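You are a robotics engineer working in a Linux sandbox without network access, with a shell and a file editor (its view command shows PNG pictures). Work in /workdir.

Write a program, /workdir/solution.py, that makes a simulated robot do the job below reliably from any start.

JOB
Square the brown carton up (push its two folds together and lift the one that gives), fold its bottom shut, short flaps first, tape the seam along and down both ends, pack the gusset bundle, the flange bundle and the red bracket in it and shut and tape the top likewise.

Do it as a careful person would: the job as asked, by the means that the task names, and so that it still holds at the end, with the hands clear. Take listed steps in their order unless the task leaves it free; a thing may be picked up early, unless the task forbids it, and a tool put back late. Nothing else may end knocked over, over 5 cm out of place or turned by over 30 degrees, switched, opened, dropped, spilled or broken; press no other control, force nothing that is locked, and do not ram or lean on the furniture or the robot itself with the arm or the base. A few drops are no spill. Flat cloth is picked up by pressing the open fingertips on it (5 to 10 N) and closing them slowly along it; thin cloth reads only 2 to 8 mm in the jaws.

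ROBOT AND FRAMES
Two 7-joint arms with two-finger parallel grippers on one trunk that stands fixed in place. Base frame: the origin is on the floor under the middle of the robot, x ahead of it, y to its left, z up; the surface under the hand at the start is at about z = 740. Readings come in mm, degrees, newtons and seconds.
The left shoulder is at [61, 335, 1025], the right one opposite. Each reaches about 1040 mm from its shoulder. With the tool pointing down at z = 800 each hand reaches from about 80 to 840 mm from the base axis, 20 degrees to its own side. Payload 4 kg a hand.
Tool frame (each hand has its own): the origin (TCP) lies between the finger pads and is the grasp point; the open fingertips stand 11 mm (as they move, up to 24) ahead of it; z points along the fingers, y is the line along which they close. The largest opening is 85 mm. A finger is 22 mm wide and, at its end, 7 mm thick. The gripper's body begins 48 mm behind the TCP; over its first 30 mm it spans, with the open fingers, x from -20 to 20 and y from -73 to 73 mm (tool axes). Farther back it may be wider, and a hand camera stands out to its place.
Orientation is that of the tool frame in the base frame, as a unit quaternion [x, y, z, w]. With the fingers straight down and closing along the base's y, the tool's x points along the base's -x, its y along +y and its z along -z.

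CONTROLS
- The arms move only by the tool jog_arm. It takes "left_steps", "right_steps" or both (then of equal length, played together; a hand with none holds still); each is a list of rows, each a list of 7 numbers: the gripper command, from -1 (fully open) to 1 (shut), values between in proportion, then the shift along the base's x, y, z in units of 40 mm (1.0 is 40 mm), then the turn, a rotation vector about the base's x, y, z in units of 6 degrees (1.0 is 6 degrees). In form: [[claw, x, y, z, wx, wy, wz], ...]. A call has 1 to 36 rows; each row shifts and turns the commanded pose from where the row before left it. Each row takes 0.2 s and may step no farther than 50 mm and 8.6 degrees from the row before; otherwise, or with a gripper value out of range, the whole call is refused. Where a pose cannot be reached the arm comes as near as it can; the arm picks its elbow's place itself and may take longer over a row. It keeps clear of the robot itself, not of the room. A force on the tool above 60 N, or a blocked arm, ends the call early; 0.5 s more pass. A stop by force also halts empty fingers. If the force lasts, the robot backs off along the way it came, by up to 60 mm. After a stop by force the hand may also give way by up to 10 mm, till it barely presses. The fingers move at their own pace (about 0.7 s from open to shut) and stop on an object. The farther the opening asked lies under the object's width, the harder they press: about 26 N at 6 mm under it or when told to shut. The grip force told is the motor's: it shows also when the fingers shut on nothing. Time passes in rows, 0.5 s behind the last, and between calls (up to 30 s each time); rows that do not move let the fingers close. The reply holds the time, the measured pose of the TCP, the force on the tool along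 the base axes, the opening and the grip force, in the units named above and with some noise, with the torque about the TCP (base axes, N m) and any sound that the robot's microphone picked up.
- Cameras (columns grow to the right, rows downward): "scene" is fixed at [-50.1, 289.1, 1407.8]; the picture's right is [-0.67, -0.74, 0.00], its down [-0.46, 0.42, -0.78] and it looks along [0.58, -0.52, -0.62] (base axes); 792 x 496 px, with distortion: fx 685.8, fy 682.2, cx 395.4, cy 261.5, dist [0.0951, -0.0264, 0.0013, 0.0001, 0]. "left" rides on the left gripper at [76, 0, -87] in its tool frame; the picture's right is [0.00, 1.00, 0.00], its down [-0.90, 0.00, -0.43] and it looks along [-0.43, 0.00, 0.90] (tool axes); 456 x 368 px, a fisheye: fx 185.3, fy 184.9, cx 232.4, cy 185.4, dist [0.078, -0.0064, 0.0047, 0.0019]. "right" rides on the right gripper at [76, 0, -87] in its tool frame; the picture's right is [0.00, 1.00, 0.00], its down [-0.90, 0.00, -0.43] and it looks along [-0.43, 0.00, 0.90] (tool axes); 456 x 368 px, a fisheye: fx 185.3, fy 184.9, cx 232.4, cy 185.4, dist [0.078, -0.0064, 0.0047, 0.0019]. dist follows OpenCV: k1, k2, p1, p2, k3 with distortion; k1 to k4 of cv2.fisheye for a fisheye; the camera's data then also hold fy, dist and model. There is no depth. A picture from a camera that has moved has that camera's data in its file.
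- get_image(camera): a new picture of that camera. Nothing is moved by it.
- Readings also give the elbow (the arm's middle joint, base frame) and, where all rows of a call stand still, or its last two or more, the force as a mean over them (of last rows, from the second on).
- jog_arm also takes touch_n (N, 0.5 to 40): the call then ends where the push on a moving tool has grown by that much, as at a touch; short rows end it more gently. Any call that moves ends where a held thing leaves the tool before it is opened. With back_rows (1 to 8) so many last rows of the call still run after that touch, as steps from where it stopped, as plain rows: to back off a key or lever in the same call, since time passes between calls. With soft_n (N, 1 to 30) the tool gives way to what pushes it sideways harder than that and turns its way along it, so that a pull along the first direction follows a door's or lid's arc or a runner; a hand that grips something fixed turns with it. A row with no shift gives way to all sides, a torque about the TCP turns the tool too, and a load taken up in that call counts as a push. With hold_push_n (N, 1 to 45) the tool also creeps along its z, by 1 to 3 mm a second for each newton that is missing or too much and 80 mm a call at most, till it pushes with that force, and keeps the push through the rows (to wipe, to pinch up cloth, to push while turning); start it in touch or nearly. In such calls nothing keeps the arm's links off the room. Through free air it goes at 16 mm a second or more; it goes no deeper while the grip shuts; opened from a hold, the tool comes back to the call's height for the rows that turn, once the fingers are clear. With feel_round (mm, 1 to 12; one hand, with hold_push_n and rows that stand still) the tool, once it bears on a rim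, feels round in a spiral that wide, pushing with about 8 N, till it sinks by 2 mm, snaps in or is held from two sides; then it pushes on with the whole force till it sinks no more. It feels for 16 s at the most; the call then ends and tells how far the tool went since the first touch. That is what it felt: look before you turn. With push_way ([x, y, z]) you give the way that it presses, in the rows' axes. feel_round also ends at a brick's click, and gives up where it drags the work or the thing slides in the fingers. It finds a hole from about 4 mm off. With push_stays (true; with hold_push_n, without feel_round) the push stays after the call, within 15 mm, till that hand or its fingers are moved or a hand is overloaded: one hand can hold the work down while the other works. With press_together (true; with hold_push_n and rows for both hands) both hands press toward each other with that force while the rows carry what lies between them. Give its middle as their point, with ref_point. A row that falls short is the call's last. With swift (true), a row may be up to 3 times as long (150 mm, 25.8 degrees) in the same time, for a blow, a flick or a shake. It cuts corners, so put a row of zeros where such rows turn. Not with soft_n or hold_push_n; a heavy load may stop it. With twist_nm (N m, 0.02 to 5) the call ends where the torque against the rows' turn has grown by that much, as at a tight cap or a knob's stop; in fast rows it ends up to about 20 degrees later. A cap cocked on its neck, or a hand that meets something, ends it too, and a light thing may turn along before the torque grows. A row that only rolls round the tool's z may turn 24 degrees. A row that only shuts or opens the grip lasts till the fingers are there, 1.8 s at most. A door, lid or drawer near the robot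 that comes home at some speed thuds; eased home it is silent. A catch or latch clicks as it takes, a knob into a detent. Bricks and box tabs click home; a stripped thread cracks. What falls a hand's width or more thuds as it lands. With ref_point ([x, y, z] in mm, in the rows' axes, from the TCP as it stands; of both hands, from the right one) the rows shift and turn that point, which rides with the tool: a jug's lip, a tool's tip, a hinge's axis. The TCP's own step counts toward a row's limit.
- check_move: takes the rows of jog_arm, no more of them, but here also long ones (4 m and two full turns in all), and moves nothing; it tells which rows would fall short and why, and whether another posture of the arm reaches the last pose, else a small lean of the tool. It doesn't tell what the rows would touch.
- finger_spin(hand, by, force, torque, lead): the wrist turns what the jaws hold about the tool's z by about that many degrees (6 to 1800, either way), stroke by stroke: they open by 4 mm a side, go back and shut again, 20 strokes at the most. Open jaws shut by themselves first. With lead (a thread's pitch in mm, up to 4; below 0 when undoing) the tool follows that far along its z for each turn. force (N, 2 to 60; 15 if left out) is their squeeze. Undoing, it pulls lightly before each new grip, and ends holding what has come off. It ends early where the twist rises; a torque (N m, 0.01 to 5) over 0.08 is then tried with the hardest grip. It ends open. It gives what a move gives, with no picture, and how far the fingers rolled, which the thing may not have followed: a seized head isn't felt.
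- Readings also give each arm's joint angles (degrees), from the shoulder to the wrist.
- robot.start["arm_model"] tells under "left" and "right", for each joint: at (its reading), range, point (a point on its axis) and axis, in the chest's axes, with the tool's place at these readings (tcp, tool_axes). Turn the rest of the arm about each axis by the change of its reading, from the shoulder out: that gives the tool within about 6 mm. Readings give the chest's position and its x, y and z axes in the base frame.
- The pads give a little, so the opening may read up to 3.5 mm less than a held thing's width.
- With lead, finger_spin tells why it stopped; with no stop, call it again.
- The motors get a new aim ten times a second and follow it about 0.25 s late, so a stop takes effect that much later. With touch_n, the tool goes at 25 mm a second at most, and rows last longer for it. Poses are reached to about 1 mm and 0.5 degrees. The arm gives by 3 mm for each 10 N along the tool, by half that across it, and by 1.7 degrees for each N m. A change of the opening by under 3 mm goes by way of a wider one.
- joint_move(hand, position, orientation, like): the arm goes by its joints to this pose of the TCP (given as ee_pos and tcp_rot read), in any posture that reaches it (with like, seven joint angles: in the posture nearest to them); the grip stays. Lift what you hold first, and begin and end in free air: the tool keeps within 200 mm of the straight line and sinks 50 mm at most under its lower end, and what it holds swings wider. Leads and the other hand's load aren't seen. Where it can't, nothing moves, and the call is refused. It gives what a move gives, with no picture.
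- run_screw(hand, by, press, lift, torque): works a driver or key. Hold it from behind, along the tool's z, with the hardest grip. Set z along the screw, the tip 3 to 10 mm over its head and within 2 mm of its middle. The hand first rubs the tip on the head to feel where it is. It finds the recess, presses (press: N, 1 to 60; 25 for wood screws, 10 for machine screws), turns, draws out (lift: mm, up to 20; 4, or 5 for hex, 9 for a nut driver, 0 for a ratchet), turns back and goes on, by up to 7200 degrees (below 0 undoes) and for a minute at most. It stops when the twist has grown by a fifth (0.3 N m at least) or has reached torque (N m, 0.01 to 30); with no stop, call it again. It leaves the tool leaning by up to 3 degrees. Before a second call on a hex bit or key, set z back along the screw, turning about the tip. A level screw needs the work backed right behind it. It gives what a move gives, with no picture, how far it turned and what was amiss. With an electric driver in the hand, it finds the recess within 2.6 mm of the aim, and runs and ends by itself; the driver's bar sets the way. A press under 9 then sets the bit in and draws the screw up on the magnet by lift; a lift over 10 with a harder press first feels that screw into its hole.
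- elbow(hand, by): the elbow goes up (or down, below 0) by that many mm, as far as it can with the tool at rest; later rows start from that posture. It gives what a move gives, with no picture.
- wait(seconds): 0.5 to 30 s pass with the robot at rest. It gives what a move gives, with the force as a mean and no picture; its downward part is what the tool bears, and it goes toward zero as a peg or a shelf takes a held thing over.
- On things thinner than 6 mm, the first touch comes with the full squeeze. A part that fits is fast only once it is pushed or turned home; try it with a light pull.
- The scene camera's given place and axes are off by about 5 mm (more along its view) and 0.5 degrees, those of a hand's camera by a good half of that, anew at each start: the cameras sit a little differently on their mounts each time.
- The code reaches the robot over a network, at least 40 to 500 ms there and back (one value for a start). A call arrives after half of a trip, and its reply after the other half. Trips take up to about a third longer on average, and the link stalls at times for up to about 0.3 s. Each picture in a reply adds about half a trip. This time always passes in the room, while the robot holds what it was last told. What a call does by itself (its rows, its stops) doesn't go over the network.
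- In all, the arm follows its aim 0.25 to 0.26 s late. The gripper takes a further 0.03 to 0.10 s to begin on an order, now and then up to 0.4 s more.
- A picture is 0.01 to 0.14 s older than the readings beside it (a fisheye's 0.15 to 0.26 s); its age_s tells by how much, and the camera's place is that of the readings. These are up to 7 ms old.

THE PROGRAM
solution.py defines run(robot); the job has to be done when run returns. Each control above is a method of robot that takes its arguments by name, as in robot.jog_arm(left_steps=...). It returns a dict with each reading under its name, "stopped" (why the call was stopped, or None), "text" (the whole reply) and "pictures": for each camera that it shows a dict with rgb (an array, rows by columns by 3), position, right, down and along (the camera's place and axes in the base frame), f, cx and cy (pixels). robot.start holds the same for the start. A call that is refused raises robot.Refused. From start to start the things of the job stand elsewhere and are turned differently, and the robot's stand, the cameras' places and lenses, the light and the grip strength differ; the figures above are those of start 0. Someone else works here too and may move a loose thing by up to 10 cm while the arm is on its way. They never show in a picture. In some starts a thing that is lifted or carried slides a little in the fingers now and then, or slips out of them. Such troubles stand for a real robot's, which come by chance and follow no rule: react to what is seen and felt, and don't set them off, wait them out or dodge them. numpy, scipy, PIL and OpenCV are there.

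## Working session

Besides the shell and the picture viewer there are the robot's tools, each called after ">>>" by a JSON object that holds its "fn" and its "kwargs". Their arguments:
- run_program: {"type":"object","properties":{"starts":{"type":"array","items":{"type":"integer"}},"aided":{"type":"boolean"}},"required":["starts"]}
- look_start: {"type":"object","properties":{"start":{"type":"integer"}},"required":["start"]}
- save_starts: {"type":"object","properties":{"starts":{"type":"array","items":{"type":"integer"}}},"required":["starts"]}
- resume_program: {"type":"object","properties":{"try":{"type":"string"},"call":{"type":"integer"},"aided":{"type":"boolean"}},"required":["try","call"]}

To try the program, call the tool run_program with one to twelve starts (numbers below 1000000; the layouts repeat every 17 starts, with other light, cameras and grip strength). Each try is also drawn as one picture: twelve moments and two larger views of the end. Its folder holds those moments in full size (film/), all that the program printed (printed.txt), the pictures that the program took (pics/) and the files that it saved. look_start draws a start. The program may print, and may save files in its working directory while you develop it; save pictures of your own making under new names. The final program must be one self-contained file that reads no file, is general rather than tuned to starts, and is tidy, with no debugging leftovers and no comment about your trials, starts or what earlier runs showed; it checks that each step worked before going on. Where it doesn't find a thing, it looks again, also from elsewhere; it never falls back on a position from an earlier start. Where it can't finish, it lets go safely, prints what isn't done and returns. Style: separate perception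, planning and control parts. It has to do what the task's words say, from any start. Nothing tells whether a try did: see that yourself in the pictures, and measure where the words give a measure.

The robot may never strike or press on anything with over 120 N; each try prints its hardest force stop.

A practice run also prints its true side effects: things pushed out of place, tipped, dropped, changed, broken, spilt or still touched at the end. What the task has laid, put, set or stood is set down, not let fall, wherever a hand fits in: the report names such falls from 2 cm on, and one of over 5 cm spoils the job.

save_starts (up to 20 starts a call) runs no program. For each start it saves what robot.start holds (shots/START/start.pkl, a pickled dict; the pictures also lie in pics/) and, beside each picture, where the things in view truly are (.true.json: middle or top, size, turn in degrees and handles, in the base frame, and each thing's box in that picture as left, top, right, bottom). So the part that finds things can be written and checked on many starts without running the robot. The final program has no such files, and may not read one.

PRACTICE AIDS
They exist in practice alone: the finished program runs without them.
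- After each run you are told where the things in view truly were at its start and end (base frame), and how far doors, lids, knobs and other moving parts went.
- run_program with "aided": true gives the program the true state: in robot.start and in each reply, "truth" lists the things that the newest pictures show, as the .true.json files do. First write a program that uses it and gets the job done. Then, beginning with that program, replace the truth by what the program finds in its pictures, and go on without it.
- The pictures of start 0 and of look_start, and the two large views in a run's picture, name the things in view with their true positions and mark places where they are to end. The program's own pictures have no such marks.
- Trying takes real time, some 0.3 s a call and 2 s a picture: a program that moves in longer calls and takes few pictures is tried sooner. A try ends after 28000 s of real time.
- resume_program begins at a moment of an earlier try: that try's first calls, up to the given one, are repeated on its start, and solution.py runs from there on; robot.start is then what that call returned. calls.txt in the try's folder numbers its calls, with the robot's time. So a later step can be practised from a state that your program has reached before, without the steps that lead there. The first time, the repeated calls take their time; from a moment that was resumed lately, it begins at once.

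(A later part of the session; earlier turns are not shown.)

```bash
cd /workdir; cat src/e_paths.py
```

```text
# =============================================================================================
# Planning: hand poses
# =============================================================================================
CLAMP_GAP, FOLD_GAP = 55.0, 30.0


def both_hands(pose_of, *args, **options):
    return {hand: pose_of(hand, *args, **options) for hand in HANDS}


def in_turn(steps):
    """[{hand: pose}, ...] as {hand: [poses]}."""
    return {hand: [step[hand] for step in steps] for hand in steps[0]}


def lifted(step, by):
    return {hand: shifted(pose, Z * by) for hand, pose in step.items()}


def looking(model, target):
    """A point of the bench in the middle of what the fingers leave of the camera's view."""
    way = unit((target - model.shoulder) * [1, 1, 0])
    over = model.shoulder + way * max((target - model.shoulder) @ way - 45, 320)
    return model.raised(Pose(over, axes(-Z, way), FULL_GAP))


def parked(hand):
    return Pose(np.array([400.0, -195.0 - END[hand] * 340, CLEAR_HEIGHT]), axes(-Z, X), FULL_GAP)


def leaning(hand, carton, lean):
    """Fingers down, camera toward this hand's end of the carton, wrist leant that way."""
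    outward = END[hand] * carton.along
    return axes(-outward * sin(lean) - Z * cos(lean), outward)


# ---- squaring
def folds(carton, shear):
    """The carton's left fold on the bench, and the right fold that rises."""
    return (carton.at(-LENGTH / 2, 0, 5),
            carton.at(LENGTH / 2 + WIDTH * cos(shear), 0, 5 + WIDTH * sin(shear)))


def on_folds(carton, shear, push_left, push_right):
    """Fingertips against the two folds, leaning out of the way of the walls as these rise."""
    low, high = folds(carton, shear)
    lean_left = np.interp(shear, [20, 75, 90, 115, 130], [0, 20, 30, 40, 50])
    lean_right = np.interp(shear, [20, 60, 130], [0, 25, 50])
    low = low + carton.along * push_left + Z * (22 * sin(lean_left) - 3.5)
    return {"left": placed(low, leaning("left", carton, lean_left),
                           [-FINGER_HALF, 0, 23], FOLD_GAP),
            "right": placed(high + push_right * unit(low - high),
                            leaning("right", carton, -lean_right),
                            [-FINGER_HALF, 0, 14], FOLD_GAP)}


def squaring(carton, shear):
    """Steps that raise the right fold to well past square, as the card springs back.

    The carton is slid into the room that it frees, away from what lies beside its left fold.
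    """
    steps = []
    for angle in (6, 10, 20, 30, 45, 60, 75, 90, 100, 115, 130):
        if angle > shear:
            slide = 0.9 * WIDTH * max(0.0, cos(shear) - max(cos(angle), 0.0))
            steps.append(on_folds(carton.moved(slide), angle,
                                  np.interp(angle, [6, 10, 20, 30], [18, 12, 8, 3]),
                                  np.interp(angle, [6, 10, 20, 30], [13, 9, 5, 0])))
    return steps, carton.moved(slide + 22)


# ---- carrying the carton between both hands
def clamp_from_side(hand, carton, half, roll, tilt):
    """Open fingertips on an end wall, `half` from the carton's middle, the hand behind them.

    At roll 0 the camera hangs below the hand; at 90 it faces the robot. Tilt takes the wrist
    away from the camera's side.
    """
    outward = END[hand] * carton.along
    back = rot(-carton.along, roll) @ Z
    edge = FINGER_HALF * np.sign(tilt)
    R = axes(-outward * cos(tilt) - back * sin(tilt), -back)
    return placed(carton.origin + outward * half + back * edge, R, [-edge, 0, 21], CLAMP_GAP)


def clamp_from_above(hand, carton, half, up):
    """Open fingers flat against an end wall, pointing down."""
    R = rot(carton.along, -10 * END[hand]) @ leaning(hand, carton, 6)
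    return placed(carton.at(END[hand] * half, 0, up), R, [-FINGER_HALF, 0, 21], CLAMP_GAP)


def at_height(place, z):
    return Place(np.array([place.origin[0], place.origin[1], z]), place.yaw)


def on_the_way(start, goal, k):
    return Place(start.origin + k * (goal.origin - start.origin),
                 start.yaw + k * nearest_turn(goal.yaw - start.yaw, 0))


def standing_up(carton, shear):
    """Stages (place, roll, tilt) that take the lying carton onto its top flaps."""
    middle = carton.moved(WIDTH / 2 * cos(shear), 0, WIDTH / 2 * sin(shear) - 6)
    high = at_height(FOLDING_SPOT, 900)
    return ([(middle, 0, 48), (middle.moved(up=35), 0, 48)]
            + [(on_the_way(middle.moved(up=35), high, k), 0, 48 - 28 * k ** 2) for k in (0.5, 1)]
            + [(high, roll, max(1, 20 - roll / 3)) for roll in range(15, 91, 15)]
            + [(at_height(high, ON_FLAPS + 8), 90, 1), (at_height(high, ON_FLAPS - 2), 90, 1)])


def turning_over(carton):
    """Stages (place, roll, tilt) that take the carton from its top flaps onto its bottom."""
    high = at_height(FOLDING_SPOT, ON_FLAPS + 65)
    return ([(carton, 20, 35), (carton.moved(up=65), 20, 35)]
            + [(high, 20, tilt) for tilt in (25, 15, 5, 0)]
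            + [(high, 20 - roll, 0) for roll in range(15, 181, 15)]
            + [(high, -160, tilt) for tilt in (-5, -15, -25, -35)]
            + [(at_height(high, UPRIGHT + up), -160, -35) for up in (8, -1)])


# ---- flaps
def on_short_flap(hand, carton, angle, off=0.0):
    """Shut fingertips on the outer face of this hand's short flap, folded in by `angle`."""
    outward = END[hand] * carton.along
    R = leaning(hand, carton, np.interp(angle, [130, 160], [25, 8]))
    normal = outward * cos(angle) + Z * sin(angle)
    point = (carton.at(END[hand] * (HALF_LENGTH - 2), 0, SHORT_HINGE)
             + 53 * (Z * cos(angle) - outward * sin(angle)) + normal * (2 + off))
    return placed(point, R, [-FINGER_HALF * np.sign(normal @ R[:, 0]), 0, 24], 0)


def on_long_flap(hand, carton, angle, off=0.0):
    """Shut fingertips on a long flap: the left hand has the near one, the right the far one."""
    outward, R = END[hand] * carton.across, leaning(hand, carton, 45)
    normal = outward * cos(angle) + Z * sin(angle)
    point = (carton.at(0, END[hand] * (HALF_WIDTH - 2), LONG_HINGE)
             + 58 * (Z * cos(angle) - outward * sin(angle)) + normal * (2 + off))
    return placed(point, R, [FINGER_HALF, -7 * np.sign(outward @ R[:, 1]), 24], 0)


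def holding_down(carton, along, up, across=0.0):
    """Open left hand with a fingertip on each long flap, `up` over the shut carton's top."""
    way = heading(carton.yaw + 45)
    R = axes(way * sin(50) - Z * cos(50), Z)
    return placed(carton.at(along, across, TOP + up), R, [-FINGER_HALF, 0, 21], FULL_GAP)


# ---- the tape gun. A hold is the hand's pose in the gun's frame.
def gun_hold(slant, along, up):
    R = axes([sin(slant), 0, -cos(slant)], np.array([cos(slant), 0, sin(slant)]))
    return Pose(np.array([along, HANDLE_Y, up]), R)


def hand_on_gun(gun, hold, gap=None):
    return Pose(gun.p + gun.R @ hold.p, gun.R @ hold.R, gap)


def gun_on_tip(place, pitch):
    """The gun at its place on the bench, its handle raised by `pitch` about its tip."""
    return placed(place.at(*GUN_TIP), place.R @ rot(Y, pitch), GUN_TIP)


def gun_rolling(carton, point, pitch):
    """The gun with its roller at a point in the carton's frame; its handle leads at `pitch`."""
    x = -(carton.along * cos(pitch) + Z * sin(pitch))
    return placed(carton.at(*point), axes(carton.across, x), ROLLER)


def roller_give(hand, roller, force):
    """How far a force on the roller moves it, by the give of the arm that holds the gun."""
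    lever = roller - hand.p
    return (hand.R @ ([0.15, 0.15, 0.3] * (force @ hand.R))
            + np.radians(1.7e-3) * np.cross(np.cross(lever, force), lever))


# The roller's middle in the carton's frame, the gun's pitch, and the force on the roller.
Roll = namedtuple("Roll", "point pitch push")


def in_air(along, across, up, pitch):
    return Roll(np.array([along, across, up], float), pitch, np.zeros(3))


def on_carton(along, up, facing, pitch, force):
    """The roller on a point of the carton whose face looks up, tipped by `facing` along it."""
    normal = np.array([sin(facing), 0.0, cos(facing)])
    return Roll(np.array([along, 0.0, up]) + ROLLER_RADIUS * normal, pitch, force * normal)


TO_SEAM = [in_air(0, 180, 125, 45), in_air(-150, 70, 115, 55), in_air(-150, 0, 75, 70),
           in_air(-146, 0, -12, 88)]
UP_FIRST_END = ([on_carton(-HALF_LENGTH, up, -90, 88, 5.8) for up in (-12, 44)]
                + [on_carton(-HALF_LENGTH, TOP, facing, 88, 6.2) for facing in (-60, -30)]
                + [on_carton(along, TOP, 0, 88, 9) for along in (-108, -62)])
ALONG_SEAM = [on_carton(along, TOP, 0, pitch, force)
              for along, pitch, force in ((20, 82, 10), (90, 65, 8), (98, 36, 5.5))]
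# Pressing into the second edge would pry the gun in the jaws, so the roller passes it free.
ROUND_EDGE = [on_carton(110, TOP, 0, 27, 5.5), in_air(121, 0, 63, 24), in_air(128, 0, 56, 21),
              in_air(130, 0, 48, 20), in_air(130, 0, 40, 20)]
DOWN_SECOND_END = [on_carton(HALF_LENGTH, up, 90, 20, 5.6) for up in (40, -7)]
CUTTING = [on_carton(HALF_LENGTH, -7, 90, pitch, 5) for pitch in range(42, 67, 4)]
FROM_SEAM = [in_air(152, 0, -5, 45), in_air(165, 0, 90, 40), in_air(100, 170, 125, 45)]


def hand_for_roll(carton, roll, hold):
    """The hand's aim for a roll, deeper by what the arm gives under its push."""
    hand = hand_on_gun(gun_rolling(carton, roll.point, roll.pitch), hold)
    return shifted(hand, -roller_give(hand, carton.at(*roll.point), carton.R @ roll.push))


# ---- goods
def on_good(good, place, up=0.0, gap=None):
    return Pose(place.at(good.grip_along, 0, good.grip_up + 22.5 + up), axes(-Z, place.along), gap)


def in_slot(good, carton, side, up=0.0):
    """The hand that holds a good `up` over its slot, its camera on that side of the carton.

    It leans away from the nearer end wall and, higher up, keeps to the carton's middle.
    """
    lean = good.slot / 3 * np.interp(up, [95, 200], [1, 0])
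    R = rot(carton.across, -lean) @ axes(-Z, side * carton.across)
    along = good.slot * np.interp(up, [22, 95, 200], [1, 0.5, 0])
    return Pose(carton.at(along, -20 * side, FLOOR + good.grip_up + 22.5 + up), R)


def way_to_pack(model, good, place, carton):
    """Of the ways round to take a good and to set it in, the one that leaves the arm most room."""
    places = [place, Place(place.origin, place.yaw + 180)][:1 + good.symmetric]
    ways = []
    for place, side in product(places, (1, -1)):
        taking = [on_good(good, place, 100, 72), on_good(good, place), on_good(good, place, 50),
                  model.raised(on_good(good, place), CARRY_HEIGHT)]
        setting = [in_slot(good, carton, side, up) for up in (200, 95, 0)]
        q, room = model.best_posture(taking[::-1])
        room = min(room, model.ease(q, [taking[-1], *model.flight(q, taking[-1], setting[0]),
                                        *setting]))
        ways.append((min(room, 12) + side, place, side,
                     [*taking, *model.flight(q, taking[-1], setting[0]), *setting]))
    return max(ways, key=lambda way: way[0])[1:]
```

```bash
cd /workdir; cat src/f_control.py
```

```text
# =============================================================================================
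# Control
# =============================================================================================
ROW_TIME, ROW_SHIFT, ROW_TURN, MOST_ROWS = 0.2, 40.0, 6.0, 36


class Arms:
    """Turns hand paths into robot calls and keeps track of where the hands were told to be."""

    def __init__(self, robot):
        self.robot = robot
        self.reading = robot.start
        self.model = {hand: ArmModel(robot.start, hand) for hand in HANDS}
        self.aim = {hand: self.pose(hand)._replace(gap=FULL_GAP) for hand in HANDS}
        self.heard = ""

    # ---- readings
    def pose(self, hand):
        return Pose(np.array(self.reading[hand + "_ee_pos"]),
                    Rotation.from_quat(self.reading[hand + "_tcp_rot"]).as_matrix())

    def force(self, hand):
        return np.array(self.reading[hand + "_force"])

    def joints(self, hand):
        return np.array(self.reading[hand + "_joint angles"])

    def gap(self, hand):
        return self.reading[hand + "_opening"]

    def squeeze(self, hand):
        return self.reading[hand + "_gripper_force"]

    def view(self, camera):
        return View(self.robot.get_image(camera=camera)["pictures"][camera])

    def note(self, reading):
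        self.reading = reading
        self.heard += " " + str(reading.get("heard") or "")

    def wait(self, seconds):
        for part in np.diff(np.linspace(0, seconds, int(np.ceil(seconds / 30)) + 1)):
            self.note(self.robot.wait(seconds=float(part)))

    def take_aim_from_readings(self, *hands):
        for hand in hands:
            self.aim[hand] = self.pose(hand)._replace(gap=self.aim[hand].gap)

    # ---- motion
    def rows(self, paths, speed, turn, rest):
        """Rows that play the hands' paths together, and the aims that they end at."""
        aim, rows = {hand: self.aim[hand] for hand in paths}, {hand: [] for hand in paths}
        for goals in zip(*paths.values()):
            steps = {hand: (goal.p - aim[hand].p, turn_between(aim[hand].R, goal.R))
                     for hand, goal in zip(paths, goals)}
            time = max(max(np.linalg.norm(shift) / speed, np.linalg.norm(spin) / turn)
                       for shift, spin in steps.values())
            count = max(1, int(np.ceil(time / ROW_TIME - 1e-6)))
            for hand, goal in zip(paths, goals):
                aim[hand] = goal._replace(gap=aim[hand].gap if goal.gap is None else goal.gap)
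                shift, spin = steps[hand]
                row = [1 - 2 * aim[hand].gap / FULL_GAP,
                       *(shift / count / ROW_SHIFT), *(spin / count / ROW_TURN)]
                rows[hand] += [[float(v) for v in row]] * count
        for hand in paths:
            rows[hand] += [rows[hand][-1][:1] + [0.0] * 6] * rest
        return rows, aim

    def move(self, paths, speed=100, turn=25, rest=3, **options):
        """Play paths {hand: pose or poses}. Returns why the robot stopped early, or None."""
        paths = {hand: [path] if isinstance(path, Pose) else path for hand, path in paths.items()}
        rows, aim = self.rows(paths, speed, turn, rest)
        for first in range(0, len(next(iter(rows.values()))), MOST_ROWS):
            steps = {hand + "_steps": rows[hand][first:first + MOST_ROWS] for hand in rows}
            self.note(self.robot.jog_arm(**steps, **options))
            if self.reading["stopped"]:
                break
        self.aim.update(aim)
        if self.reading["stopped"]:
            self.take_aim_from_readings(*HANDS)
        elif "out of reach" in self.reading["text"]:
            self.take_aim_from_readings(*paths)
            return "out of reach"
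        return self.reading["stopped"]

    def play(self, paths, **options):
        """Play paths that must run to their end."""
        stop = self.move(paths, **options)
        if stop:
            raise Trouble(f"a hand was stopped ({stop})")

    def fly(self, goals, speed=220, turn=40, rest=3):
        flights = {hand: self.model[hand].flight(self.joints(hand), self.aim[hand], goal)
                   for hand, goal in goals.items()}
        count = max(map(len, flights.values()))
        return self.move({hand: resampled(self.aim[hand], flight, count)
                          for hand, flight in flights.items()}, speed, turn, rest)

    def go(self, goals, **options):
        """Take hands through free air to {hand: pose}, and make sure that they get there."""
        for _ in range(4):
            stop = self.fly(goals, **options)
            if stop and "limit" in stop:
                raise Trouble(f"a hand met something on its way ({stop})")
            off = [hand for hand, goal in goals.items()
                   if np.linalg.norm(self.pose(hand).p - goal.p) > 4
                   or np.linalg.norm(turn_between(self.pose(hand).R, goal.R)) > 1.2]
            if not off:
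                return
            self.take_aim_from_readings(*off)
        raise Trouble(f"the {off[0]} hand cannot get to where it is needed")

    def grip(self, hand, gap, rest=4):
        self.move({hand: self.aim[hand]._replace(gap=gap)}, rest=rest)

    def rise(self, *hands):
        """Lift hands to where they pass over everything on the bench."""
        goals = {hand: self.model[hand].raised(self.aim[hand]) for hand in hands
                 if self.aim[hand].p[2] < CLEAR_HEIGHT - 20}
        if goals:
            self.move(goals, speed=220, rest=0)

    def prepare(self, paths):
        """Take hands over the top to the first of {hand: poses}, in postures that suit them all."""
        self.rise(*paths)
        highs = {hand: self.model[hand].raised(path[0]) for hand, path in paths.items()}
        for hand, path in paths.items():
            model, q, aim = self.model[hand], self.joints(hand), self.aim[hand]
            room = model.ease(q, [aim, *model.flight(q, aim, highs[hand]), *path])
            if room < 10:
                posture, best = model.best_posture([highs[hand], *path])
                if best > room + 2:
                    self.change_posture(hand, highs[hand], posture)
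        firsts = {hand: path[0] for hand, path in paths.items()}
        if any(np.linalg.norm(highs[hand].p - firsts[hand].p) > 1 for hand in paths):
            self.fly(highs, rest=0)
        self.go(firsts)

    def change_posture(self, hand, pose, like):
        try:
            self.note(self.robot.joint_move(
                hand=hand, position=pose.p.tolist(), like=like.tolist(),
                orientation=Rotation.from_matrix(pose.R).as_quat().tolist()))
        except self.robot.Refused:
            return
        self.aim[hand] = pose._replace(gap=self.aim[hand].gap)
        if self.reading["stopped"]:
            self.take_aim_from_readings(*HANDS)


class Roller:
    """Runs the roller of the held gun over the carton.

    The robot keeps up the push by itself. What it creeps for that is left out of the hand's aim,
    so it carries over to the next rolls and makes up for errors in what was seen.
    """

    def __init__(self, arms, carton, hold, roll):
        self.arms, self.carton, self.hold, self.roll = arms, carton, hold, roll
        self.weight = arms.force("right")

    def glide(self, *rolls, rest=3, **options):
        path = []
        for goal in rolls:
            count = int(abs(goal.pitch - self.roll.pitch) / 3) + 1
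            path += [hand_for_roll(self.carton,
                                   Roll(*(a + k * (b - a) for a, b in zip(self.roll, goal))),
                                   self.hold) for k in np.linspace(0, 1, count + 1)[1:]]
            self.roll = goal
        self.arms.play({"right": path}, speed=30, turn=14, rest=rest, **options)

    def press(self, roll):
        """Roll on to here, pushing as the roll says."""
        wanted, normal = np.linalg.norm(roll.push), self.carton.R @ unit(roll.push)
        for _ in range(3):
            self.glide(roll, rest=5, push_way=(-normal).tolist(),
                       hold_push_n=float(max(1, wanted + self.weight @ normal)))
            if (self.arms.force("right") - self.weight) @ normal > 0.7 * wanted:
                return


def resampled(start, path, count):
    """The path from `start` as `count` evenly spread poses."""
    poses = [start] + path
    marks = np.linspace(0, len(path), count + 1)[1:]
    firsts = np.minimum(marks.astype(int), len(path) - 1)
    return [between(poses[i], poses[i + 1], mark - i) for i, mark in zip(firsts, marks)]
```

```bash
cd /workdir; cat src/g_steps.py
```

```text
# =============================================================================================
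# The job
# =============================================================================================
OTHER = {"left": "right", "right": "left"}
GUN_SIDE, GOODS_SIDE = np.array([470.0, -550.0, BENCH]), np.array([500.0, 130.0, BENCH])
GRIP_SLANT, HELD = 20.0, gun_hold(48, -56, 2.5)     # the gun is taken so, and droops to this


class Job:
    """The steps of the job. Each looks first, and raises Trouble unless it sees that it worked."""

    def __init__(self, robot):
        self.arms = Arms(robot)
        self.eyes = Eyes()
        self.carton, self.shape = Place(np.array([440.0, -160.0, BENCH]), -90.0), FLAT
        self.gun_place = self.hold = None
        self.light_gap = 20.0

    def steps(self):
        return [("square the carton up", self.square),
                ("stand it bottom up", self.stand_up),
                *self.closing("bottom", 160),
                ("turn it over", self.turn_over),
                *[(f"pack the {good.name}", partial(self.pack, good)) for good in GOODS],
                *self.closing("top", 144)]

    def closing(self, end, short_angle):
        return [(f"fold the short {end} flaps", partial(self.fold_short, short_angle)),
                (f"fold the long {end} flaps", self.fold_long),
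                (f"tape the {end}", self.tape)]

    # ---- looking
    def search(self, hand, around, find, name):
        """Look down at a point, then at points beside it, till find(views) gives something."""
        for aside in ([0, 0, 0], [-30, 110, 0], [-30, -110, 0], [90, 0, 0], [-110, 0, 0]):
            self.arms.prepare({OTHER[hand]: [parked(OTHER[hand])],
                               hand: [looking(self.arms.model[hand], around + aside)]})
            found = find([self.arms.view(hand)])
            if found:
                return found
        raise Trouble(f"the {name} is not to be seen")

    def find_carton(self, *shapes):
        shapes = shapes or [self.shape]
        self.carton, self.shape = self.search(
            "right", self.carton.origin,
            lambda views: self.eyes.carton(views, self.carton, shapes), "carton")

    def carton_stayed(self, *hands):
        """Look at the carton from where the hands are, and follow it if it lies a little off."""
        found = self.eyes.carton([self.arms.view(hand) for hand in hands], self.carton,
                                 [self.shape])
        if found and found[0].agrees(self.carton, 15, 6):
            self.carton = found[0]
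            return True
        return False

    def reach_carton(self, plan, spot=None):
        """Bring both hands to the first of the steps plan(), once the carton is seen to stay."""
        for _ in range(3):
            if spot:
                self.slide_to(spot)
            self.arms.prepare(in_turn(plan()))
            if self.carton_stayed(*HANDS):
                self.arms.go(plan()[0])
                return plan()[1:]
            self.find_carton()
        raise Trouble("the carton is not where it was seen")

    # ---- handling the carton
    def descend(self, goals):
        """Move into a narrow place, ready to stop at anything that is in the way."""
        if self.arms.move(goals, touch_n=9):
            raise Trouble("something is in the way of the fingers")

    def clamp(self, beside, tight):
        """Come down beside the carton's ends and press on them."""
        self.descend(beside)
        self.arms.play(tight, speed=30)
        if min(END[hand] * self.arms.force(hand) @ self.carton.along for hand in HANDS) < 3:
            self.arms.move(beside, speed=40)
            raise Trouble("the carton is not between the hands")

    def carry(self, stages, spot=None):
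        """Clamp the carton between the hands, take it through stages() and let go of it."""
        def clamps(stage, half):
            return both_hands(clamp_from_side, stage[0], half, *stage[1:])

        def plan():
            first, *others = stages()
            return [lifted(clamps((*first[:2], first[2] + 15), 145), 110),
                    clamps(first, 135), clamps(first, 105),
                    *[clamps(stage, 105) for stage in others],
                    lifted(clamps(others[-1], 160), 170)]

        beside, tight, *way, down, above = self.reach_carton(plan, spot)
        last = stages()[-1]
        self.clamp(beside, tight)
        self.arms.play(in_turn(way), turn=28)
        self.arms.play(down, speed=30)
        self.arms.move(clamps(last, 135), speed=40)
        self.arms.go(clamps(last, 140))
        self.arms.go(above)
        self.carton = last[0]

    def slide_to(self, spot):
        """Slide the standing carton to a spot, unless it is there."""
        goal = at_height(spot, self.carton.origin[2])
        if self.carton.agrees(goal, 20, 6):
            return

        def plan():
            way = [on_the_way(self.carton, goal, k) for k in np.linspace(0, 1, 7)]
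            poses = [(way[0], 138, 115), (way[0], 130, 20), *[(place, 107, 20) for place in way],
                     (goal, 130, 20), (goal, 138, 115)]
            return [both_hands(clamp_from_above, *pose) for pose in poses]

        beside, tight, *way, apart, above = self.reach_carton(plan)
        self.clamp(beside, tight)
        self.arms.play(in_turn(way), speed=60, turn=20)
        self.carton = goal
        if self.arms.move(apart, speed=40):
            self.arms.go(apart)
        self.arms.go(above)

    def square(self):
        self.find_carton(self.shape, FLAT, Shape(True, 45), Shape(True, 80))
        if self.shape.shear > 68:
            return
        shear = self.shape.shear

        def plan():
            return [lifted(on_folds(self.carton, shear, -16, -16), 100),
                    on_folds(self.carton, shear, -9, -9), *squaring(self.carton, shear)[0]]

        beside, *raising = self.reach_carton(plan)
        self.descend(beside)
        self.arms.play(on_folds(self.carton, shear, *((18, 13) if shear < 10 else (5, 2))), speed=25)
        self.arms.play(in_turn(raising[:3]), speed=40, rest=2)
        self.arms.play(in_turn(raising[3:]), speed=60)
        self.carton = squaring(self.carton, shear)[1]
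        self.arms.move({"right": shifted(raising[-1]["right"], 48 * Z + 15 * self.carton.along)},
                       speed=30)
        self.arms.move({"right": shifted(self.arms.aim["right"], 60 * Z),
                        "left": shifted(self.arms.aim["left"], 100 * Z - 30 * self.carton.along)})
        self.find_carton(Shape(True, 80), Shape(True, 45), FLAT)
        if self.shape.shear < 68:
            raise Trouble("the carton did not stay open")

    def stand_up(self):
        self.carry(lambda: standing_up(self.carton, self.shape.shear))
        self.carton = at_height(self.carton, ON_FLAPS)
        self.find_carton(OPEN)

    def turn_over(self):
        self.carry(lambda: turning_over(self.carton), FOLDING_SPOT)
        self.carton = at_height(self.carton, UPRIGHT)
        self.find_carton(OPEN)

    # ---- flaps
    def fold(self, on_flap, start, angle, rest):
        """Fold two facing flaps past `rest`, hold them there to set the creases, and let go."""
        def steps(first, last):
            angles = np.linspace(first, last, int(abs(last - first) / 12) + 2)
            return [both_hands(on_flap, self.carton, a) for a in angles]

        def plan():
            beside = both_hands(on_flap, self.carton, start, 20)
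            return [lifted(beside, 95), beside, *steps(start, angle)]

        beside, *folding = self.reach_carton(plan, FOLDING_SPOT)
        self.descend(beside)
        self.arms.play(in_turn(folding), speed=60)
        self.arms.wait(20)
        self.arms.move(in_turn(steps(angle, rest - 10)), speed=60)
        self.arms.move(lifted(self.arms.aim, 90), speed=150)

    def fold_short(self, angle):
        self.fold(on_short_flap, min(self.shape.short, 70), angle, 88)
        self.find_carton(Shape(False, 90, 90), Shape(False, 90, 45), OPEN)
        if self.shape.short < 78:
            raise Trouble("the short flaps did not stay down")

    def fold_long(self):
        self.fold(on_long_flap, min(self.shape.long, 30), 96, 53)
        self.find_carton(self.shape._replace(long=53), self.shape._replace(long=15))
        if self.shape.long < 42:
            raise Trouble("the long flaps did not stay bent in")

    # ---- taping
    def tape(self):
        self.slide_to(TAPING_SPOT)
        try:
            self.take_gun()
            self.lay_tape()
        finally:
            if self.hold:
                self.put_gun_back()
        self.find_carton(self.shape._replace(long=90), self.shape)
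        if self.shape.long < 80:
            raise Trouble("the flaps did not stay shut")

    def take_gun(self):
        arms, grip = self.arms, gun_hold(GRIP_SLANT, -48, 4)
        around = self.gun_place.origin if self.gun_place else GUN_SIDE
        for _ in range(3):
            place = self.search("right", around, self.eyes.gun, "tape gun")
            on_handle = hand_on_gun(gun_on_tip(place, 0), grip, 45)
            arms.prepare({"right": [shifted(on_handle, -110 * on_handle.R[:, 2]), on_handle,
                                    shifted(on_handle, 250 * Z)]})
            seen = self.eyes.gun([arms.view("right")])
            if seen and seen.agrees(place, 15, 6):
                break
        else:
            raise Trouble("the tape gun is not where it was seen")
        on_handle = hand_on_gun(gun_on_tip(seen, 0), grip, 45)
        arms.go({"right": shifted(on_handle, -60 * on_handle.R[:, 2])})
        self.descend({"right": on_handle})
        self.gun_place, self.hold = seen, grip
        # In a light grip the gun droops as it is lifted, till its handle rests against the hand.
        self.grip_lightly()
        arms.play({"right": [hand_on_gun(gun_on_tip(seen, pitch), grip)._replace(R=on_handle.R)
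                             for pitch in (10, 20, 29)]}, speed=60)
        arms.grip("right", 0)
        arms.play({"right": shifted(arms.aim["right"], 120 * Z)})
        self.see_hold()

    def grip_lightly(self):
        self.arms.grip("right", self.light_gap)
        if self.arms.squeeze("right") < 7:
            self.light_gap -= 0.3 * (9 - self.arms.squeeze("right"))
            self.arms.grip("right", self.light_gap)

    def see_hold(self):
        self.hold = self.eyes.hold(self.arms.view("right"), self.arms.pose("right"), HELD)
        if not self.hold:
            raise Trouble("the tape gun is not in the hand")

    def put_gun_back(self):
        arms, hold, place = self.arms, self.hold, self.gun_place
        pitch = np.degrees(np.arctan2(hold.R[0, 2], -hold.R[2, 2])) - GRIP_SLANT
        on_tip = hand_on_gun(gun_on_tip(place, pitch), hold)
        arms.go({"right": shifted(on_tip, 140 * Z)}, turn=30)
        arms.go({"right": shifted(on_tip, 15 * Z)})
        arms.move({"right": shifted(on_tip, -2 * Z)}, speed=30)
        arms.grip("right", self.light_gap)
        arms.move({"right": [hand_on_gun(gun_on_tip(place, k * pitch), hold)._replace(R=on_tip.R)
                             for k in (0.7, 0.4, 0.2, 0.05)]}, speed=50)
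        arms.grip("right", 45)
        self.hold = None
        arms.move({"right": shifted(arms.aim["right"], -70 * on_tip.R[:, 2])})

    def hold_shut(self, along):
        """Press both long flaps down with the left hand; that also pins the carton."""
        up = -6
        for _ in range(6):
            self.arms.play({"left": holding_down(self.carton, along, up)}, speed=50)
            push = self.arms.force("left")[2]
            if push > 14:
                return
            up -= np.clip(17 - push, 2, 8)
        raise Trouble("the left hand does not find the carton's top")

    def leave_top(self, along):
        self.arms.move({"left": [holding_down(self.carton, along, 30),
                                 holding_down(self.carton, along, 60, -130)]})

    def lay_tape(self):
        arms = self.arms
        arms.prepare({"left": [looking(arms.model["left"], self.carton.origin)]})
        if not self.carton_stayed("left"):
            raise Trouble("the carton is not where it was left")
        arms.prepare({"left": [holding_down(self.carton, 75, 70, -150),
                               holding_down(self.carton, 75, -20)]})
        way = [hand_for_roll(self.carton, roll, self.hold) for roll in TO_SEAM]
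        arms.go({"right": way[0]}, turn=30)
        arms.play({"right": way[1:]}, speed=150, turn=30)
        self.see_hold()
        arms.go({"right": hand_for_roll(self.carton, TO_SEAM[-1], self.hold)})
        arms.go({"left": holding_down(self.carton, 75, 70)})
        self.hold_shut(75)
        arms.wait(1.5)

        roller = Roller(arms, self.carton, self.hold, TO_SEAM[-1])
        arms.heard = ""
        for roll in UP_FIRST_END:
            roller.press(roll)
        self.leave_top(75)
        for roll in ALONG_SEAM:
            roller.press(roll)
        arms.go({"left": holding_down(self.carton, 0, 30)})
        self.hold_shut(0)
        roller.glide(*ROUND_EDGE)
        for roll in DOWN_SECOND_END:
            roller.press(roll)
        for roll in CUTTING:
            roller.press(roll)
            if "snap" in arms.heard:
                break
        roller.glide(FROM_SEAM[0])
        arms.take_aim_from_readings("right")
        self.leave_top(0)
        arms.go({"left": parked("left")})
        arms.play({"right": [hand_for_roll(self.carton, roll, self.hold) for roll in FROM_SEAM[1:]]},
                  speed=150, turn=30)
        self.see_hold()
        if "rip" not in arms.heard or "snap" not in arms.heard:
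            raise Trouble("the tape was not heard to run and to be cut")

    # ---- packing
    def pack(self, good):
        arms = self.arms
        self.slide_to(FOLDING_SPOT)
        side = self.take_good(good)
        arms.go({"left": in_slot(good, self.carton, side, 200)})
        if not self.carton_stayed("left"):
            raise Trouble("the carton is not where it was left")
        arms.go({"left": in_slot(good, self.carton, side, 200)})
        arms.play({"left": [in_slot(good, self.carton, side, up) for up in (95, 30)]}, speed=80)
        arms.move({"left": in_slot(good, self.carton, side, -8)}, speed=25, touch_n=5)
        arms.move({"left": shifted(arms.aim["left"], Z)._replace(gap=60)}, rest=4)
        arms.move({"left": shifted(arms.aim["left"], -60 * arms.aim["left"].R[:, 2])}, speed=60)
        arms.go({"left": in_slot(good, self.carton, side, 200)})
        if not self.eyes.packed(good, [arms.view("left")], self.carton):
            raise Trouble(f"the {good.name} is not seen in the carton")

    def take_good(self, good):
        arms, find = self.arms, partial(self.eyes.good, good)
        for _ in range(3):
            place = self.search("left", GOODS_SIDE, find, good.name)
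            place, side, path = way_to_pack(arms.model["left"], good, place, self.carton)
            arms.prepare({"left": path})
            seen = find([arms.view("left")], place)
            if seen and seen.agrees(place, 15, 8):
                break
        else:
            raise Trouble(f"the {good.name} is not where it was seen")
        arms.go({"left": on_good(good, seen, 45, 72)})
        self.descend({"left": on_good(good, seen)})
        arms.grip("left", 30, rest=5)
        arms.move({"left": [on_good(good, seen, 50),
                            arms.model["left"].raised(on_good(good, seen), CARRY_HEIGHT)]})
        if arms.gap("left") < 36:
            raise Trouble(f"the {good.name} is not in the hand")
        return side

    def back_off(self):
        self.arms.rise(*HANDS)


def run(robot):
    job = Job(robot)
    steps = job.steps()
    for index, (name, step) in enumerate(steps):
        for _ in range(3):
            try:
                step()
                break
            except Trouble as trouble:
                print(f"Trying to {name}: {trouble}.")
                job.back_off()
        else:
            print("Not done: " + ", ".join(name for name, _ in steps[index:]) + ".")
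            return
    job.back_off()
    print("The carton is packed, shut and taped.")
```

```bash
cd /workdir; cat src/d_arm.py src/z_dev.py; cat ds.py cam.py build.sh sm.sh show.sh t.py
```

```text
# =============================================================================================
# Planning: arm postures
# =============================================================================================
class ArmModel:
    """Kinematics of one arm. It foresees the postures that the arm takes along a path."""

    def __init__(self, start, hand):
        model = start["arm_model"][hand]
        chest, origin = np.array(start["chest axes"]).T, np.array(start["chest position"])
        self.outward = -END[hand]
        self.zero = np.array(model["at"])
        self.low, self.high = np.array(model["range"]).T
        self.points = np.array(model["point"]) @ chest.T + origin
        self.axes = np.array([unit(chest @ axis) for axis in model["axis"]])
        self.tool = Pose(chest @ model["tcp"] + origin, chest @ np.array(model["tool_axes"]).T)
        self.straight, points, joint_axes = self.forward(np.zeros(7))
        self.shoulder = points[1]
        self.upper, self.fore = np.diff(points[[1, 3, 5], 2])
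        self.hand_length = self.straight.p[2] - points[5, 2]
        self.signs = np.sign([axis @ (Y if i % 2 else Z) for i, axis in enumerate(joint_axes)])

    def forward(self, q):
        """Tool pose, and a point on and the axis of each joint."""
        R, shift, points, joint_axes = np.eye(3), np.zeros(3), [], []
        for point, axis, angle in zip(self.points, self.axes, q - self.zero):
            points.append(R @ point + shift)
            joint_axes.append(R @ axis)
            R = R @ rot(axis, angle)
            shift = points[-1] - R @ point
        tool = Pose(R @ self.tool.p + shift, R @ self.tool.R)
        return tool, np.array(points), np.array(joint_axes)

    def wrist(self, pose):
        return pose.p - pose.R[:, 2] * self.hand_length

    def stretch(self, pose):
        return np.linalg.norm(self.wrist(pose) - self.shoulder)

    def elbow_circle(self, wrist):
        """Unit vectors from the shoulder: to the wrist, square to that upward, and outward."""
        line = unit(wrist - self.shoulder)
        up = unit(Z - line * line[2])
        return line, up, self.outward * np.cross(up, line)

    def posture(self, pose, swivel):
        """Joint angles for a pose, with the elbow swung outward by `swivel`."""
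        wrist, reach = self.wrist(pose), self.stretch(pose)
        line, up, out = self.elbow_circle(wrist)
        ahead = (self.upper ** 2 - self.fore ** 2 + reach ** 2) / (2 * reach)
        aside = np.sqrt(max(self.upper ** 2 - ahead ** 2, 1.0))
        upper = unit(line * ahead + aside * (cos(swivel) * up + sin(swivel) * out))
        fore = unit(wrist - self.shoulder - upper * self.upper)
        hinge = self.signs[3] * unit(np.cross(upper, fore))
        bend = np.degrees(np.arccos(upper @ fore))
        frames = [np.column_stack([np.cross(hinge, v), hinge, v]) for v in (upper, fore)]

        def euler(R, sign):
            a, b, c = Rotation.from_matrix(R).as_euler("ZYZ", degrees=True)
            return [a, b, c] if sign > 0 else [a + 180, -b, c + 180]

        q = [*euler(frames[0], self.signs[1]), self.signs[3] * bend,
             *euler(frames[1].T @ pose.R @ self.straight.R.T, self.signs[5])]
        return self.follow(nearest_turn(np.array(q) * self.signs, 0), pose)[0]

    def follow(self, q, pose):
        """The least joint motion that reaches a nearby pose; also the joints' points."""
        for _ in range(3):
            tool, points, joint_axes = self.forward(q)
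            error = np.r_[(pose.p - tool.p) / 300, np.radians(turn_between(tool.R, pose.R))]
            if np.linalg.norm(error) < 2e-3:
                break
            J = np.vstack([np.cross(joint_axes, tool.p - points).T / 300, joint_axes.T])
            q = q + np.degrees(J.T @ np.linalg.solve(J @ J.T + 1e-4 * np.eye(6), error))
        return q, points

    def ease(self, q, path):
        """The least room, in degrees, to joint limits and to awkward elbows along a path."""
        room, before = np.inf, path[0]
        for goal in path:
            count = max(np.linalg.norm(goal.p - before.p) / 35,
                        np.linalg.norm(turn_between(before.R, goal.R)) / 8)
            for k in np.linspace(0, 1, int(count) + 2)[1:]:
                pose = between(before, goal, k)
                q, points = self.follow(q, pose)
                _, up, out = self.elbow_circle(points[5])
                elbow = points[3] - self.shoulder
                swivel = np.degrees(np.arctan2(elbow @ out, elbow @ up))
                limits = np.minimum(q - self.low, self.high - q) * [.5, 1, .3, 1.5, .3, 1, .5]
                room = min(room, limits.min(), (swivel + 40) / 2, (95 - swivel) / 2,
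                           np.hypot(q[1], 4) if abs(q[1]) < 15 else np.inf,
                           (self.upper + self.fore - 3 - self.stretch(pose)) / 2)
                if room < -10:
                    return room
            before = goal
        return room

    def best_posture(self, path):
        """The posture at the path's first pose that leaves most room along it, and that room."""
        postures = [self.posture(path[0], swivel) for swivel in (20, 35, 5, 50, -10, 65)]
        room, q = max(((self.ease(q, path), q) for q in postures), key=lambda way: min(way[0], 25))
        return q, room

    def raised(self, pose, height=CLEAR_HEIGHT):
        """The pose at a clear height, drawn toward the shoulder till the arm is not stretched."""
        pose = shifted(pose, Z * max(0.0, height - pose.p[2]))
        for _ in range(40):
            if self.stretch(pose) > 685:
                pose = shifted(pose, 10 * unit((self.shoulder - self.wrist(pose)) * [1, 1, 0]))
        return pose

    def flight(self, q, start, goal):
        """Free-air path. The hand twists the long way round where the short way has no room."""
        def split(R):
            axis = np.cross(-Z, R[:, 2])
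            size = np.linalg.norm(axis)
            swing = Rotation.from_rotvec(axis / max(size, 1e-9) * np.arctan2(size, -R[2, 2]))
            return swing.as_rotvec(degrees=True), heading_of(swing.inv().apply(R[:, 0]))

        def path(twist):
            count = int(max(abs(twist), np.linalg.norm(swing1 - swing0)) / 16)
            return [Pose(start.p + k * (goal.p - start.p),
                         Rotation.from_rotvec(swing0 + k * (swing1 - swing0), True).as_matrix()
                         @ axes(-Z, heading(twist0 + k * twist)), goal.gap)
                    for k in np.linspace(0, 1, count + 2)[1:]]

        (swing0, twist0), (swing1, twist1) = split(start.R), split(goal.R)
        short = nearest_turn(twist1 - twist0, 0)
        if abs(short) < 45:
            return path(short)
        ways = [path(short), path(short - 360 * np.sign(short))]
        return max(ways, key=lambda way: min(self.ease(q, [start] + way), 8))




# ======================================= DEV ==================================================
import pickle, os, glob, sys, traceback, time
np.set_printoptions(precision=1, suppress=True, linewidth=200)
_LOG = open('log.txt', 'a')
def log(*a): _LOG.write(" ".join(map(str, a)) + "\n"); _LOG.flush()
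_print = print
def print(*a): _print(*a); log('PRINT', *a)
class Spy:
    def __init__(s, robot, n=0):
        s.r = robot; s.Refused = robot.Refused; s.start = dict(robot.start); s.n = n; s.T = {}; s.job = None; s.fresh = []; s.tag = ''
        if 'arm_model' not in s.start: s.start['arm_model'] = pickle.load(open('/workdir/shots/0/start.pkl', 'rb'))['arm_model']
        s.truth(s.start); os.makedirs('st', exist_ok=True); os.makedirs('ds', exist_ok=True)
    def truth(s, r):
        if r.get('truth'): s.fresh = []
        for t in r.get('truth') or []: k = t['name'].replace('brown carton ', ''); s.T[k] = t; s.fresh.append(k)
    def save(s):
        j = s.job
        if j: pickle.dump(({h: tuple(a) for h, a in j.arms.aim.items()}, s.T, {k: (type(v).__name__, tuple(v)) if isinstance(v, tuple) else ('', v) for k, v in vars(j).items() if k not in ("arms", "eyes", "steps")}), open(f'st/{s.n}.pkl', 'wb'))
    def __getattr__(s, name):
        def call(**kw):
            s.save()
            try: r = getattr(s.r, name)(**kw)
            except s.Refused as e: log('REFUSED', name, e); raise
            s.n += 1; s.truth(r)
            names = []; f = sys._getframe(1)
            while f:
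                if hasattr(Job, f.f_code.co_name) or f.f_code.co_name == 'press': names.append(f.f_code.co_name)
                f = f.f_back
            s.tag = '<'.join(names[:2])
            if name == 'get_image':
                pic = dict(r['pictures'][kw['camera']]); rgb = pic.pop('rgb'); cv2.imwrite(f'ds/{s.n}.png', np.ascontiguousarray(rgb[..., ::-1])); j = s.job
                pickle.dump(dict(pic=pic, camera=kw['camera'], tag='<'.join(names), truth={k: s.T[k] for k in s.fresh}, reading={k: v for k, v in r.items() if k.startswith(('left_', 'right_'))},
                                 carton=j and tuple(j.carton), shape=j and tuple(j.shape)), open(f'ds/{s.n}.pkl', 'wb'))
                return r
            hs = [h for h in HANDS if h + '_steps' in kw or kw.get('hand') == h] or HANDS
            msg = f"[{s.n}] {s.tag}{'' if name=='jog_arm' else ' '+name} {r['t']:.0f}s"
            for h in hs: msg += f" | {h[0]} {np.array(r[h+'_ee_pos']).round().astype(int)} F{np.array(r[h+'_force'])} g{r[h+'_opening']:.0f}/{r[h+'_gripper_force']:.0f} q{np.array(r[h+'_joint angles']).round().astype(int)}"
            head = ' / '.join(l for l in r['text'].split('\n') if l and not l.startswith(('t: ', 'left_', 'right_', 'chest', 'truth', 'left joints', 'right joints', 'stops so far')))[:130]
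            log(' '.join(msg.split()).replace('[ ', '['), ('!! ' + head) if head else '')
            return r
        return call
def true_carton(T, guess):
    """(Place, Shape) from whatever parts of the carton the truth lists."""
    P = lambda k, f='centre': np.array(T[k][f], float)
    shear = next((v for v in (T.get('left wall', {}).get('now'), T.get('right wall', {}).get('now'), 180 - T['back wall']['now'] if 'back wall' in T else None) if v is not None), None)
    if 'brown carton' not in T: return None
    b = T['brown carton']; yaw = nearest_turn(b['yaw'], guess.yaw, 180)
    if b['tilt'] < 45: return Place(np.array([*b['centre'][:2], BENCH]), yaw), Shape(True, 2.0 if shear is None else shear)
    z = b['centre'][2]; end = 'bottom' if z > 830 else 'top'
    if 'left wall' in T and 'right wall' in T:
        o = (P('left wall') + P('right wall')) / 2; y2 = nearest_turn(heading_of(P('right wall') - P('left wall')), yaw, 180); yaw = np.clip(y2, yaw - .5, yaw + .5)
    else: o = P('brown carton') + heading(yaw + 90) * 77 * (1 if end == 'bottom' else -1)
    ang = lambda ks: (lambda v: float(np.mean(v)) if v else None)([T[f'{k} {end} flap']['now'] for k in ks if f'{k} {end} flap' in T])
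    s, l = ang(('left', 'right')), ang(('front', 'back'))
    return Place(o, yaw), Shape(False, 90.0 if shear is None else shear, 90.0 if s is None else s, 0.0 if l is None else l)
def true_hold(g, hand):
    o = hand.R.T @ (np.array(g['centre']) - hand.p); h = hand.R.T @ (np.array(g['handles'][0]) - hand.p); d = o - h
    b = np.degrees(np.arctan2(d[2], d[0])); p = -gun_hold(b, 0, 0).R @ o
    return b, p
class TrueEyes:
    def __init__(s, spy): s.spy = spy
    def now(s): return {k: s.spy.T[k] for k in s.spy.fresh}
    def carton(s, views, guess, shapes):
        r = true_carton(s.now(), guess)
        if not r: s.spy.get_image(camera='scene'); r = true_carton(s.now(), guess)
        log('   carton', r); return r
    def gun(s, views):
        g = s.now().get('red tape gun'); log('   gun', g and (g['centre'], g['yaw'], g['tilt']))
        return g and Place(np.array(g['centre'], float), g['yaw'])
    def hold(s, view, hand, guess):
        g = s.now().get('red tape gun')
        if not g: log('   no truth for the gun'); return guess
        b, p = true_hold(g, hand); log('   hold', round(b, 1), p)
        return gun_hold(b, p[0], p[2]) if abs(p[1] - HANDLE_Y) < 10 else None
    def good(s, good, views, guess=None):
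        g = s.now().get(good.name); log('   good', g and (g['centre'], g['yaw'], g['tilt']))
        if g: return Place(np.array([*g['centre'][:2], g['foot_top_z'][0]], float), nearest_turn(g['yaw'], guess.yaw, 180) if guess else g['yaw'])
    def packed(s, good, views, carton):
        g = s.now().get(good.name); log('   packed', g and (carton.local(np.array(g['centre'])), g['tilt']))
        return g and np.all(np.abs(carton.local(np.array(g['centre']))) < [110, 75, 50])
_Job = Job
def drive(robot, true=True, src=None, n=0, first=0, last=99):
    """Run steps first..last, optionally resuming from call n of run src."""
    spy = Spy(robot, n); job = _Job(spy); spy.job = job
    if true: job.eyes = TrueEyes(spy)
    if src:
        aim, T, state = pickle.load(open(glob.glob(f'/workdir/runs/{src}/st/{n}.pkl')[0], 'rb'))
        job.arms.aim = {h: Pose(*a) for h, a in aim.items()}; spy.T = {**T, **spy.T}
        for k, (t, v) in state.items(): setattr(job, k, globals()[t](*v) if t else v)
    steps = job.steps()
    def wrap(i, name, step):
        def go():
            log(f'=== step {i} {name} from call {spy.n}')
            try: step()
            except Trouble: raise
            except Exception: log(traceback.format_exc()); raise
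        return name, go
    job.steps = lambda: [wrap(i, *s) for i, s in enumerate(steps) if first <= i <= last]
    class J(_Job):
        def __new__(cls, robot): return job
    globals()['Job'] = J
    try: _run(spy)
    finally: spy.save(); globals()['Job'] = _Job
_run = run
import pickle,glob,cv2,numpy as np
from cam import *
np.set_printoptions(precision=1,suppress=True,linewidth=200)
def get(run,n):
    d=pickle.load(open(f'/workdir/runs/{run}/ds/{n}.pkl','rb')); p={k:(np.array(v,float) if isinstance(v,(list,tuple)) else v) for k,v in d['pic'].items()}
    p['rgb']=cv2.imread(f'/workdir/runs/{run}/ds/{n}.png')[...,::-1].copy(); d['pic']=p; return d
def ids(run): return sorted(int(f.split('/')[-1][:-4]) for f in glob.glob(f'/workdir/runs/{run}/ds/*.pkl'))
def save(ims,cols,out='/workdir/v/m.png'):
    h=max(i.shape[0] for i in ims); w=max(i.shape[1] for i in ims); W=np.zeros((h*((len(ims)+cols-1)//cols),w*min(cols,len(ims)),3),np.uint8)
    for k,i in enumerate(ims): W[k//cols*h:k//cols*h+i.shape[0],k%cols*w:k%cols*w+i.shape[1]]=i
    cv2.imwrite(out,W[...,::-1])
import numpy as np, json, cv2
from PIL import Image
def load(path):
    d=json.load(open(path.replace('.png','.json')))
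    d={k:(np.array(v,float) if isinstance(v,list) else v) for k,v in d.items()}
    d['rgb']=np.array(Image.open(path).convert('RGB')); return d
def project(pic,P):
    P=np.asarray(P,float); q=P-pic['position']
    x,y,z=q@pic['right'],q@pic['down'],q@pic['along']
    k=pic['dist']
    if pic['model']=='fisheye':
        r=np.hypot(x,y)+1e-9; th=np.arctan2(r,z); t2=th*th
        td=th*(1+t2*(k[0]+t2*(k[1]+t2*(k[2]+t2*k[3]))))
        a,b=x/r*td,y/r*td
    else:
        z=np.maximum(z,1); a,b=x/z,y/z; r2=a*a+b*b
        s=1+r2*(k[0]+r2*(k[1]+r2*k[4]))
        a,b=a*s+2*k[2]*a*b+k[3]*(r2+2*a*a), b*s+k[2]*(r2+2*b*b)+2*k[3]*a*b
    return np.stack([pic['f']*a+pic['cx'],pic['fy']*b+pic['cy']],-1)
def ray(pic,uv):
    uv=np.asarray(uv,float); a=(uv[...,0]-pic['cx'])/pic['f']; b=(uv[...,1]-pic['cy'])/pic['fy']; k=pic['dist']
    if pic['model']=='fisheye':
        td=np.hypot(a,b)+1e-9; th=td.copy()
        for _ in range(12):
            t2=th*th; th=td/(1+t2*(k[0]+t2*(k[1]+t2*(k[2]+t2*k[3]))))
        x,y,z=a/td*np.sin(th),b/td*np.sin(th),np.cos(th)
    else:
        x,y=a.copy(),b.copy()
        for _ in range(12):
            r2=x*x+y*y; s=1+r2*(k[0]+r2*(k[1]+r2*k[4]))
            x,y=(a-2*k[2]*x*y-k[3]*(r2+2*x*x))/s,(b-k[2]*(r2+2*y*y)-2*k[3]*x*y)/s
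        z=np.ones_like(x)
    d=x[...,None]*pic['right']+y[...,None]*pic['down']+z[...,None]*pic['along']
    return d/np.linalg.norm(d,axis=-1,keepdims=True)
def ortho(pic,o,ex,ey,xr,yr,res=1.0):
    xs=np.arange(xr[0],xr[1],res); ys=np.arange(yr[0],yr[1],res)
    P=np.asarray(o,float)+xs[None,:,None]*np.asarray(ex,float)+ys[:,None,None]*np.asarray(ey,float)
    uv=project(pic,P).astype(np.float32)
    return cv2.remap(pic['rgb'],uv[...,0],uv[...,1],cv2.INTER_CUBIC)
def grid(img,xr,yr,res,step=20):
    img=img.copy(); ov=img.copy()
    for x in range(int(np.ceil(xr[0]/step))*step,int(xr[1]),step):
        c=int(round((x-xr[0])/res)); cv2.line(ov,(c,0),(c,img.shape[0]),(0,255,255),1)
    for y in range(int(np.ceil(yr[0]/step))*step,int(yr[1]),step):
        c=int(round((y-yr[0])/res)); cv2.line(ov,(0,c),(img.shape[1],c),(0,255,255),1)
    img=cv2.addWeighted(img,.75,ov,.25,0)
    for x in range(int(np.ceil(xr[0]/step))*step,int(xr[1]),step):
        cv2.putText(img,str(x),(int((x-xr[0])/res)+1,10),0,.35,(255,255,0),1)
    for y in range(int(np.ceil(yr[0]/step))*step,int(yr[1]),step):
        cv2.putText(img,str(y),(1,int((y-yr[0])/res)-1),0,.35,(255,255,0),1)
    return img
#!/bin/bash
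# build.sh [test file]: final program without an argument, else with the dev tail and the test
cd /workdir
cat src/[a-y]_*.py > solution.py
if [ -n "$1" ]; then cat src/z_dev.py "$1" >> solution.py; fi
python3 -m py_compile solution.py
#!/bin/bash
# sm.sh run-prefix...: steps, stops and prints only
for r in "$@"; do for d in /workdir/runs/${r}*; do echo "## $(basename $d)"; grep -E "^===|!!|PRINT|REFUSED|Error|File" $d/log.txt | grep -v "heard: rip$" | sed -E 's/ q\[[^]]*\]//g' | cut -c1-${W:-210}; done; done
show () 
{ 
    sed -E 's/ q\[[^]]*\]//g; s/<lay_tape//; s/; the commanded.*//' runs/$1/log.txt | awk -v a=$2 -v b=$3 'match($0,/^\[([0-9]+)\]/){n=substr($0,2,RLENGTH-2)+0} n>=a && n<=b' | cut -c1-${4:-140}
}
def run(robot): drive(robot)
```

```bash
cd /workdir; ls runs | tail -30; ls runs/055_start14 runs/055_start14/ds | head -80; ls shots; ls shots/0; cat shots/0/*scene*.true.json 2>/dev/null | head -150
```

```text
032_start10
033_start14
034_start14
035_start10
036_start10
037_start10
038_start10
039_start10
040_start10
041_start10
042_start10
043_start10
044_start10
045_start10
046_start10
047_start10
048_start10
049_start10
050_start10
051_start10
052_start10
053_start1
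054_start1
054_start14
055_start0
055_start1
055_start14
055_start7
055_start8
055_start9
runs/055_start14:
calls.txt
ds
film
film.png
log.txt
pics
printed.txt
solution.py
st

runs/055_start14/ds:
10.pkl
10.png
144.pkl
144.png
155.pkl
155.png
160.pkl
160.png
161.pkl
161.png
173.pkl
173.png
174.pkl
174.png
186.pkl
186.png
189.pkl
189.png
193.pkl
193.png
199.pkl
199.png
20.pkl
20.png
206.pkl
206.png
209.pkl
209.png
212.pkl
212.png
218.pkl
218.png
225.pkl
225.png
228.pkl
228.png
232.pkl
232.png
239.pkl
239.png
246.pkl
246.png
25.pkl
25.png
250.pkl
250.png
251.pkl
251.png
26.pkl
26.png
260.pkl
260.png
263.pkl
263.png
264.pkl
264.png
274.pkl
274.png
278.pkl
278.png
279.pkl
279.png
290.pkl
290.png
294.pkl
294.png
301.pkl
301.png
0
1
10
11
12
13
14
15
16
2
3
4
5
6
7
8
9
pics
start.pkl
```

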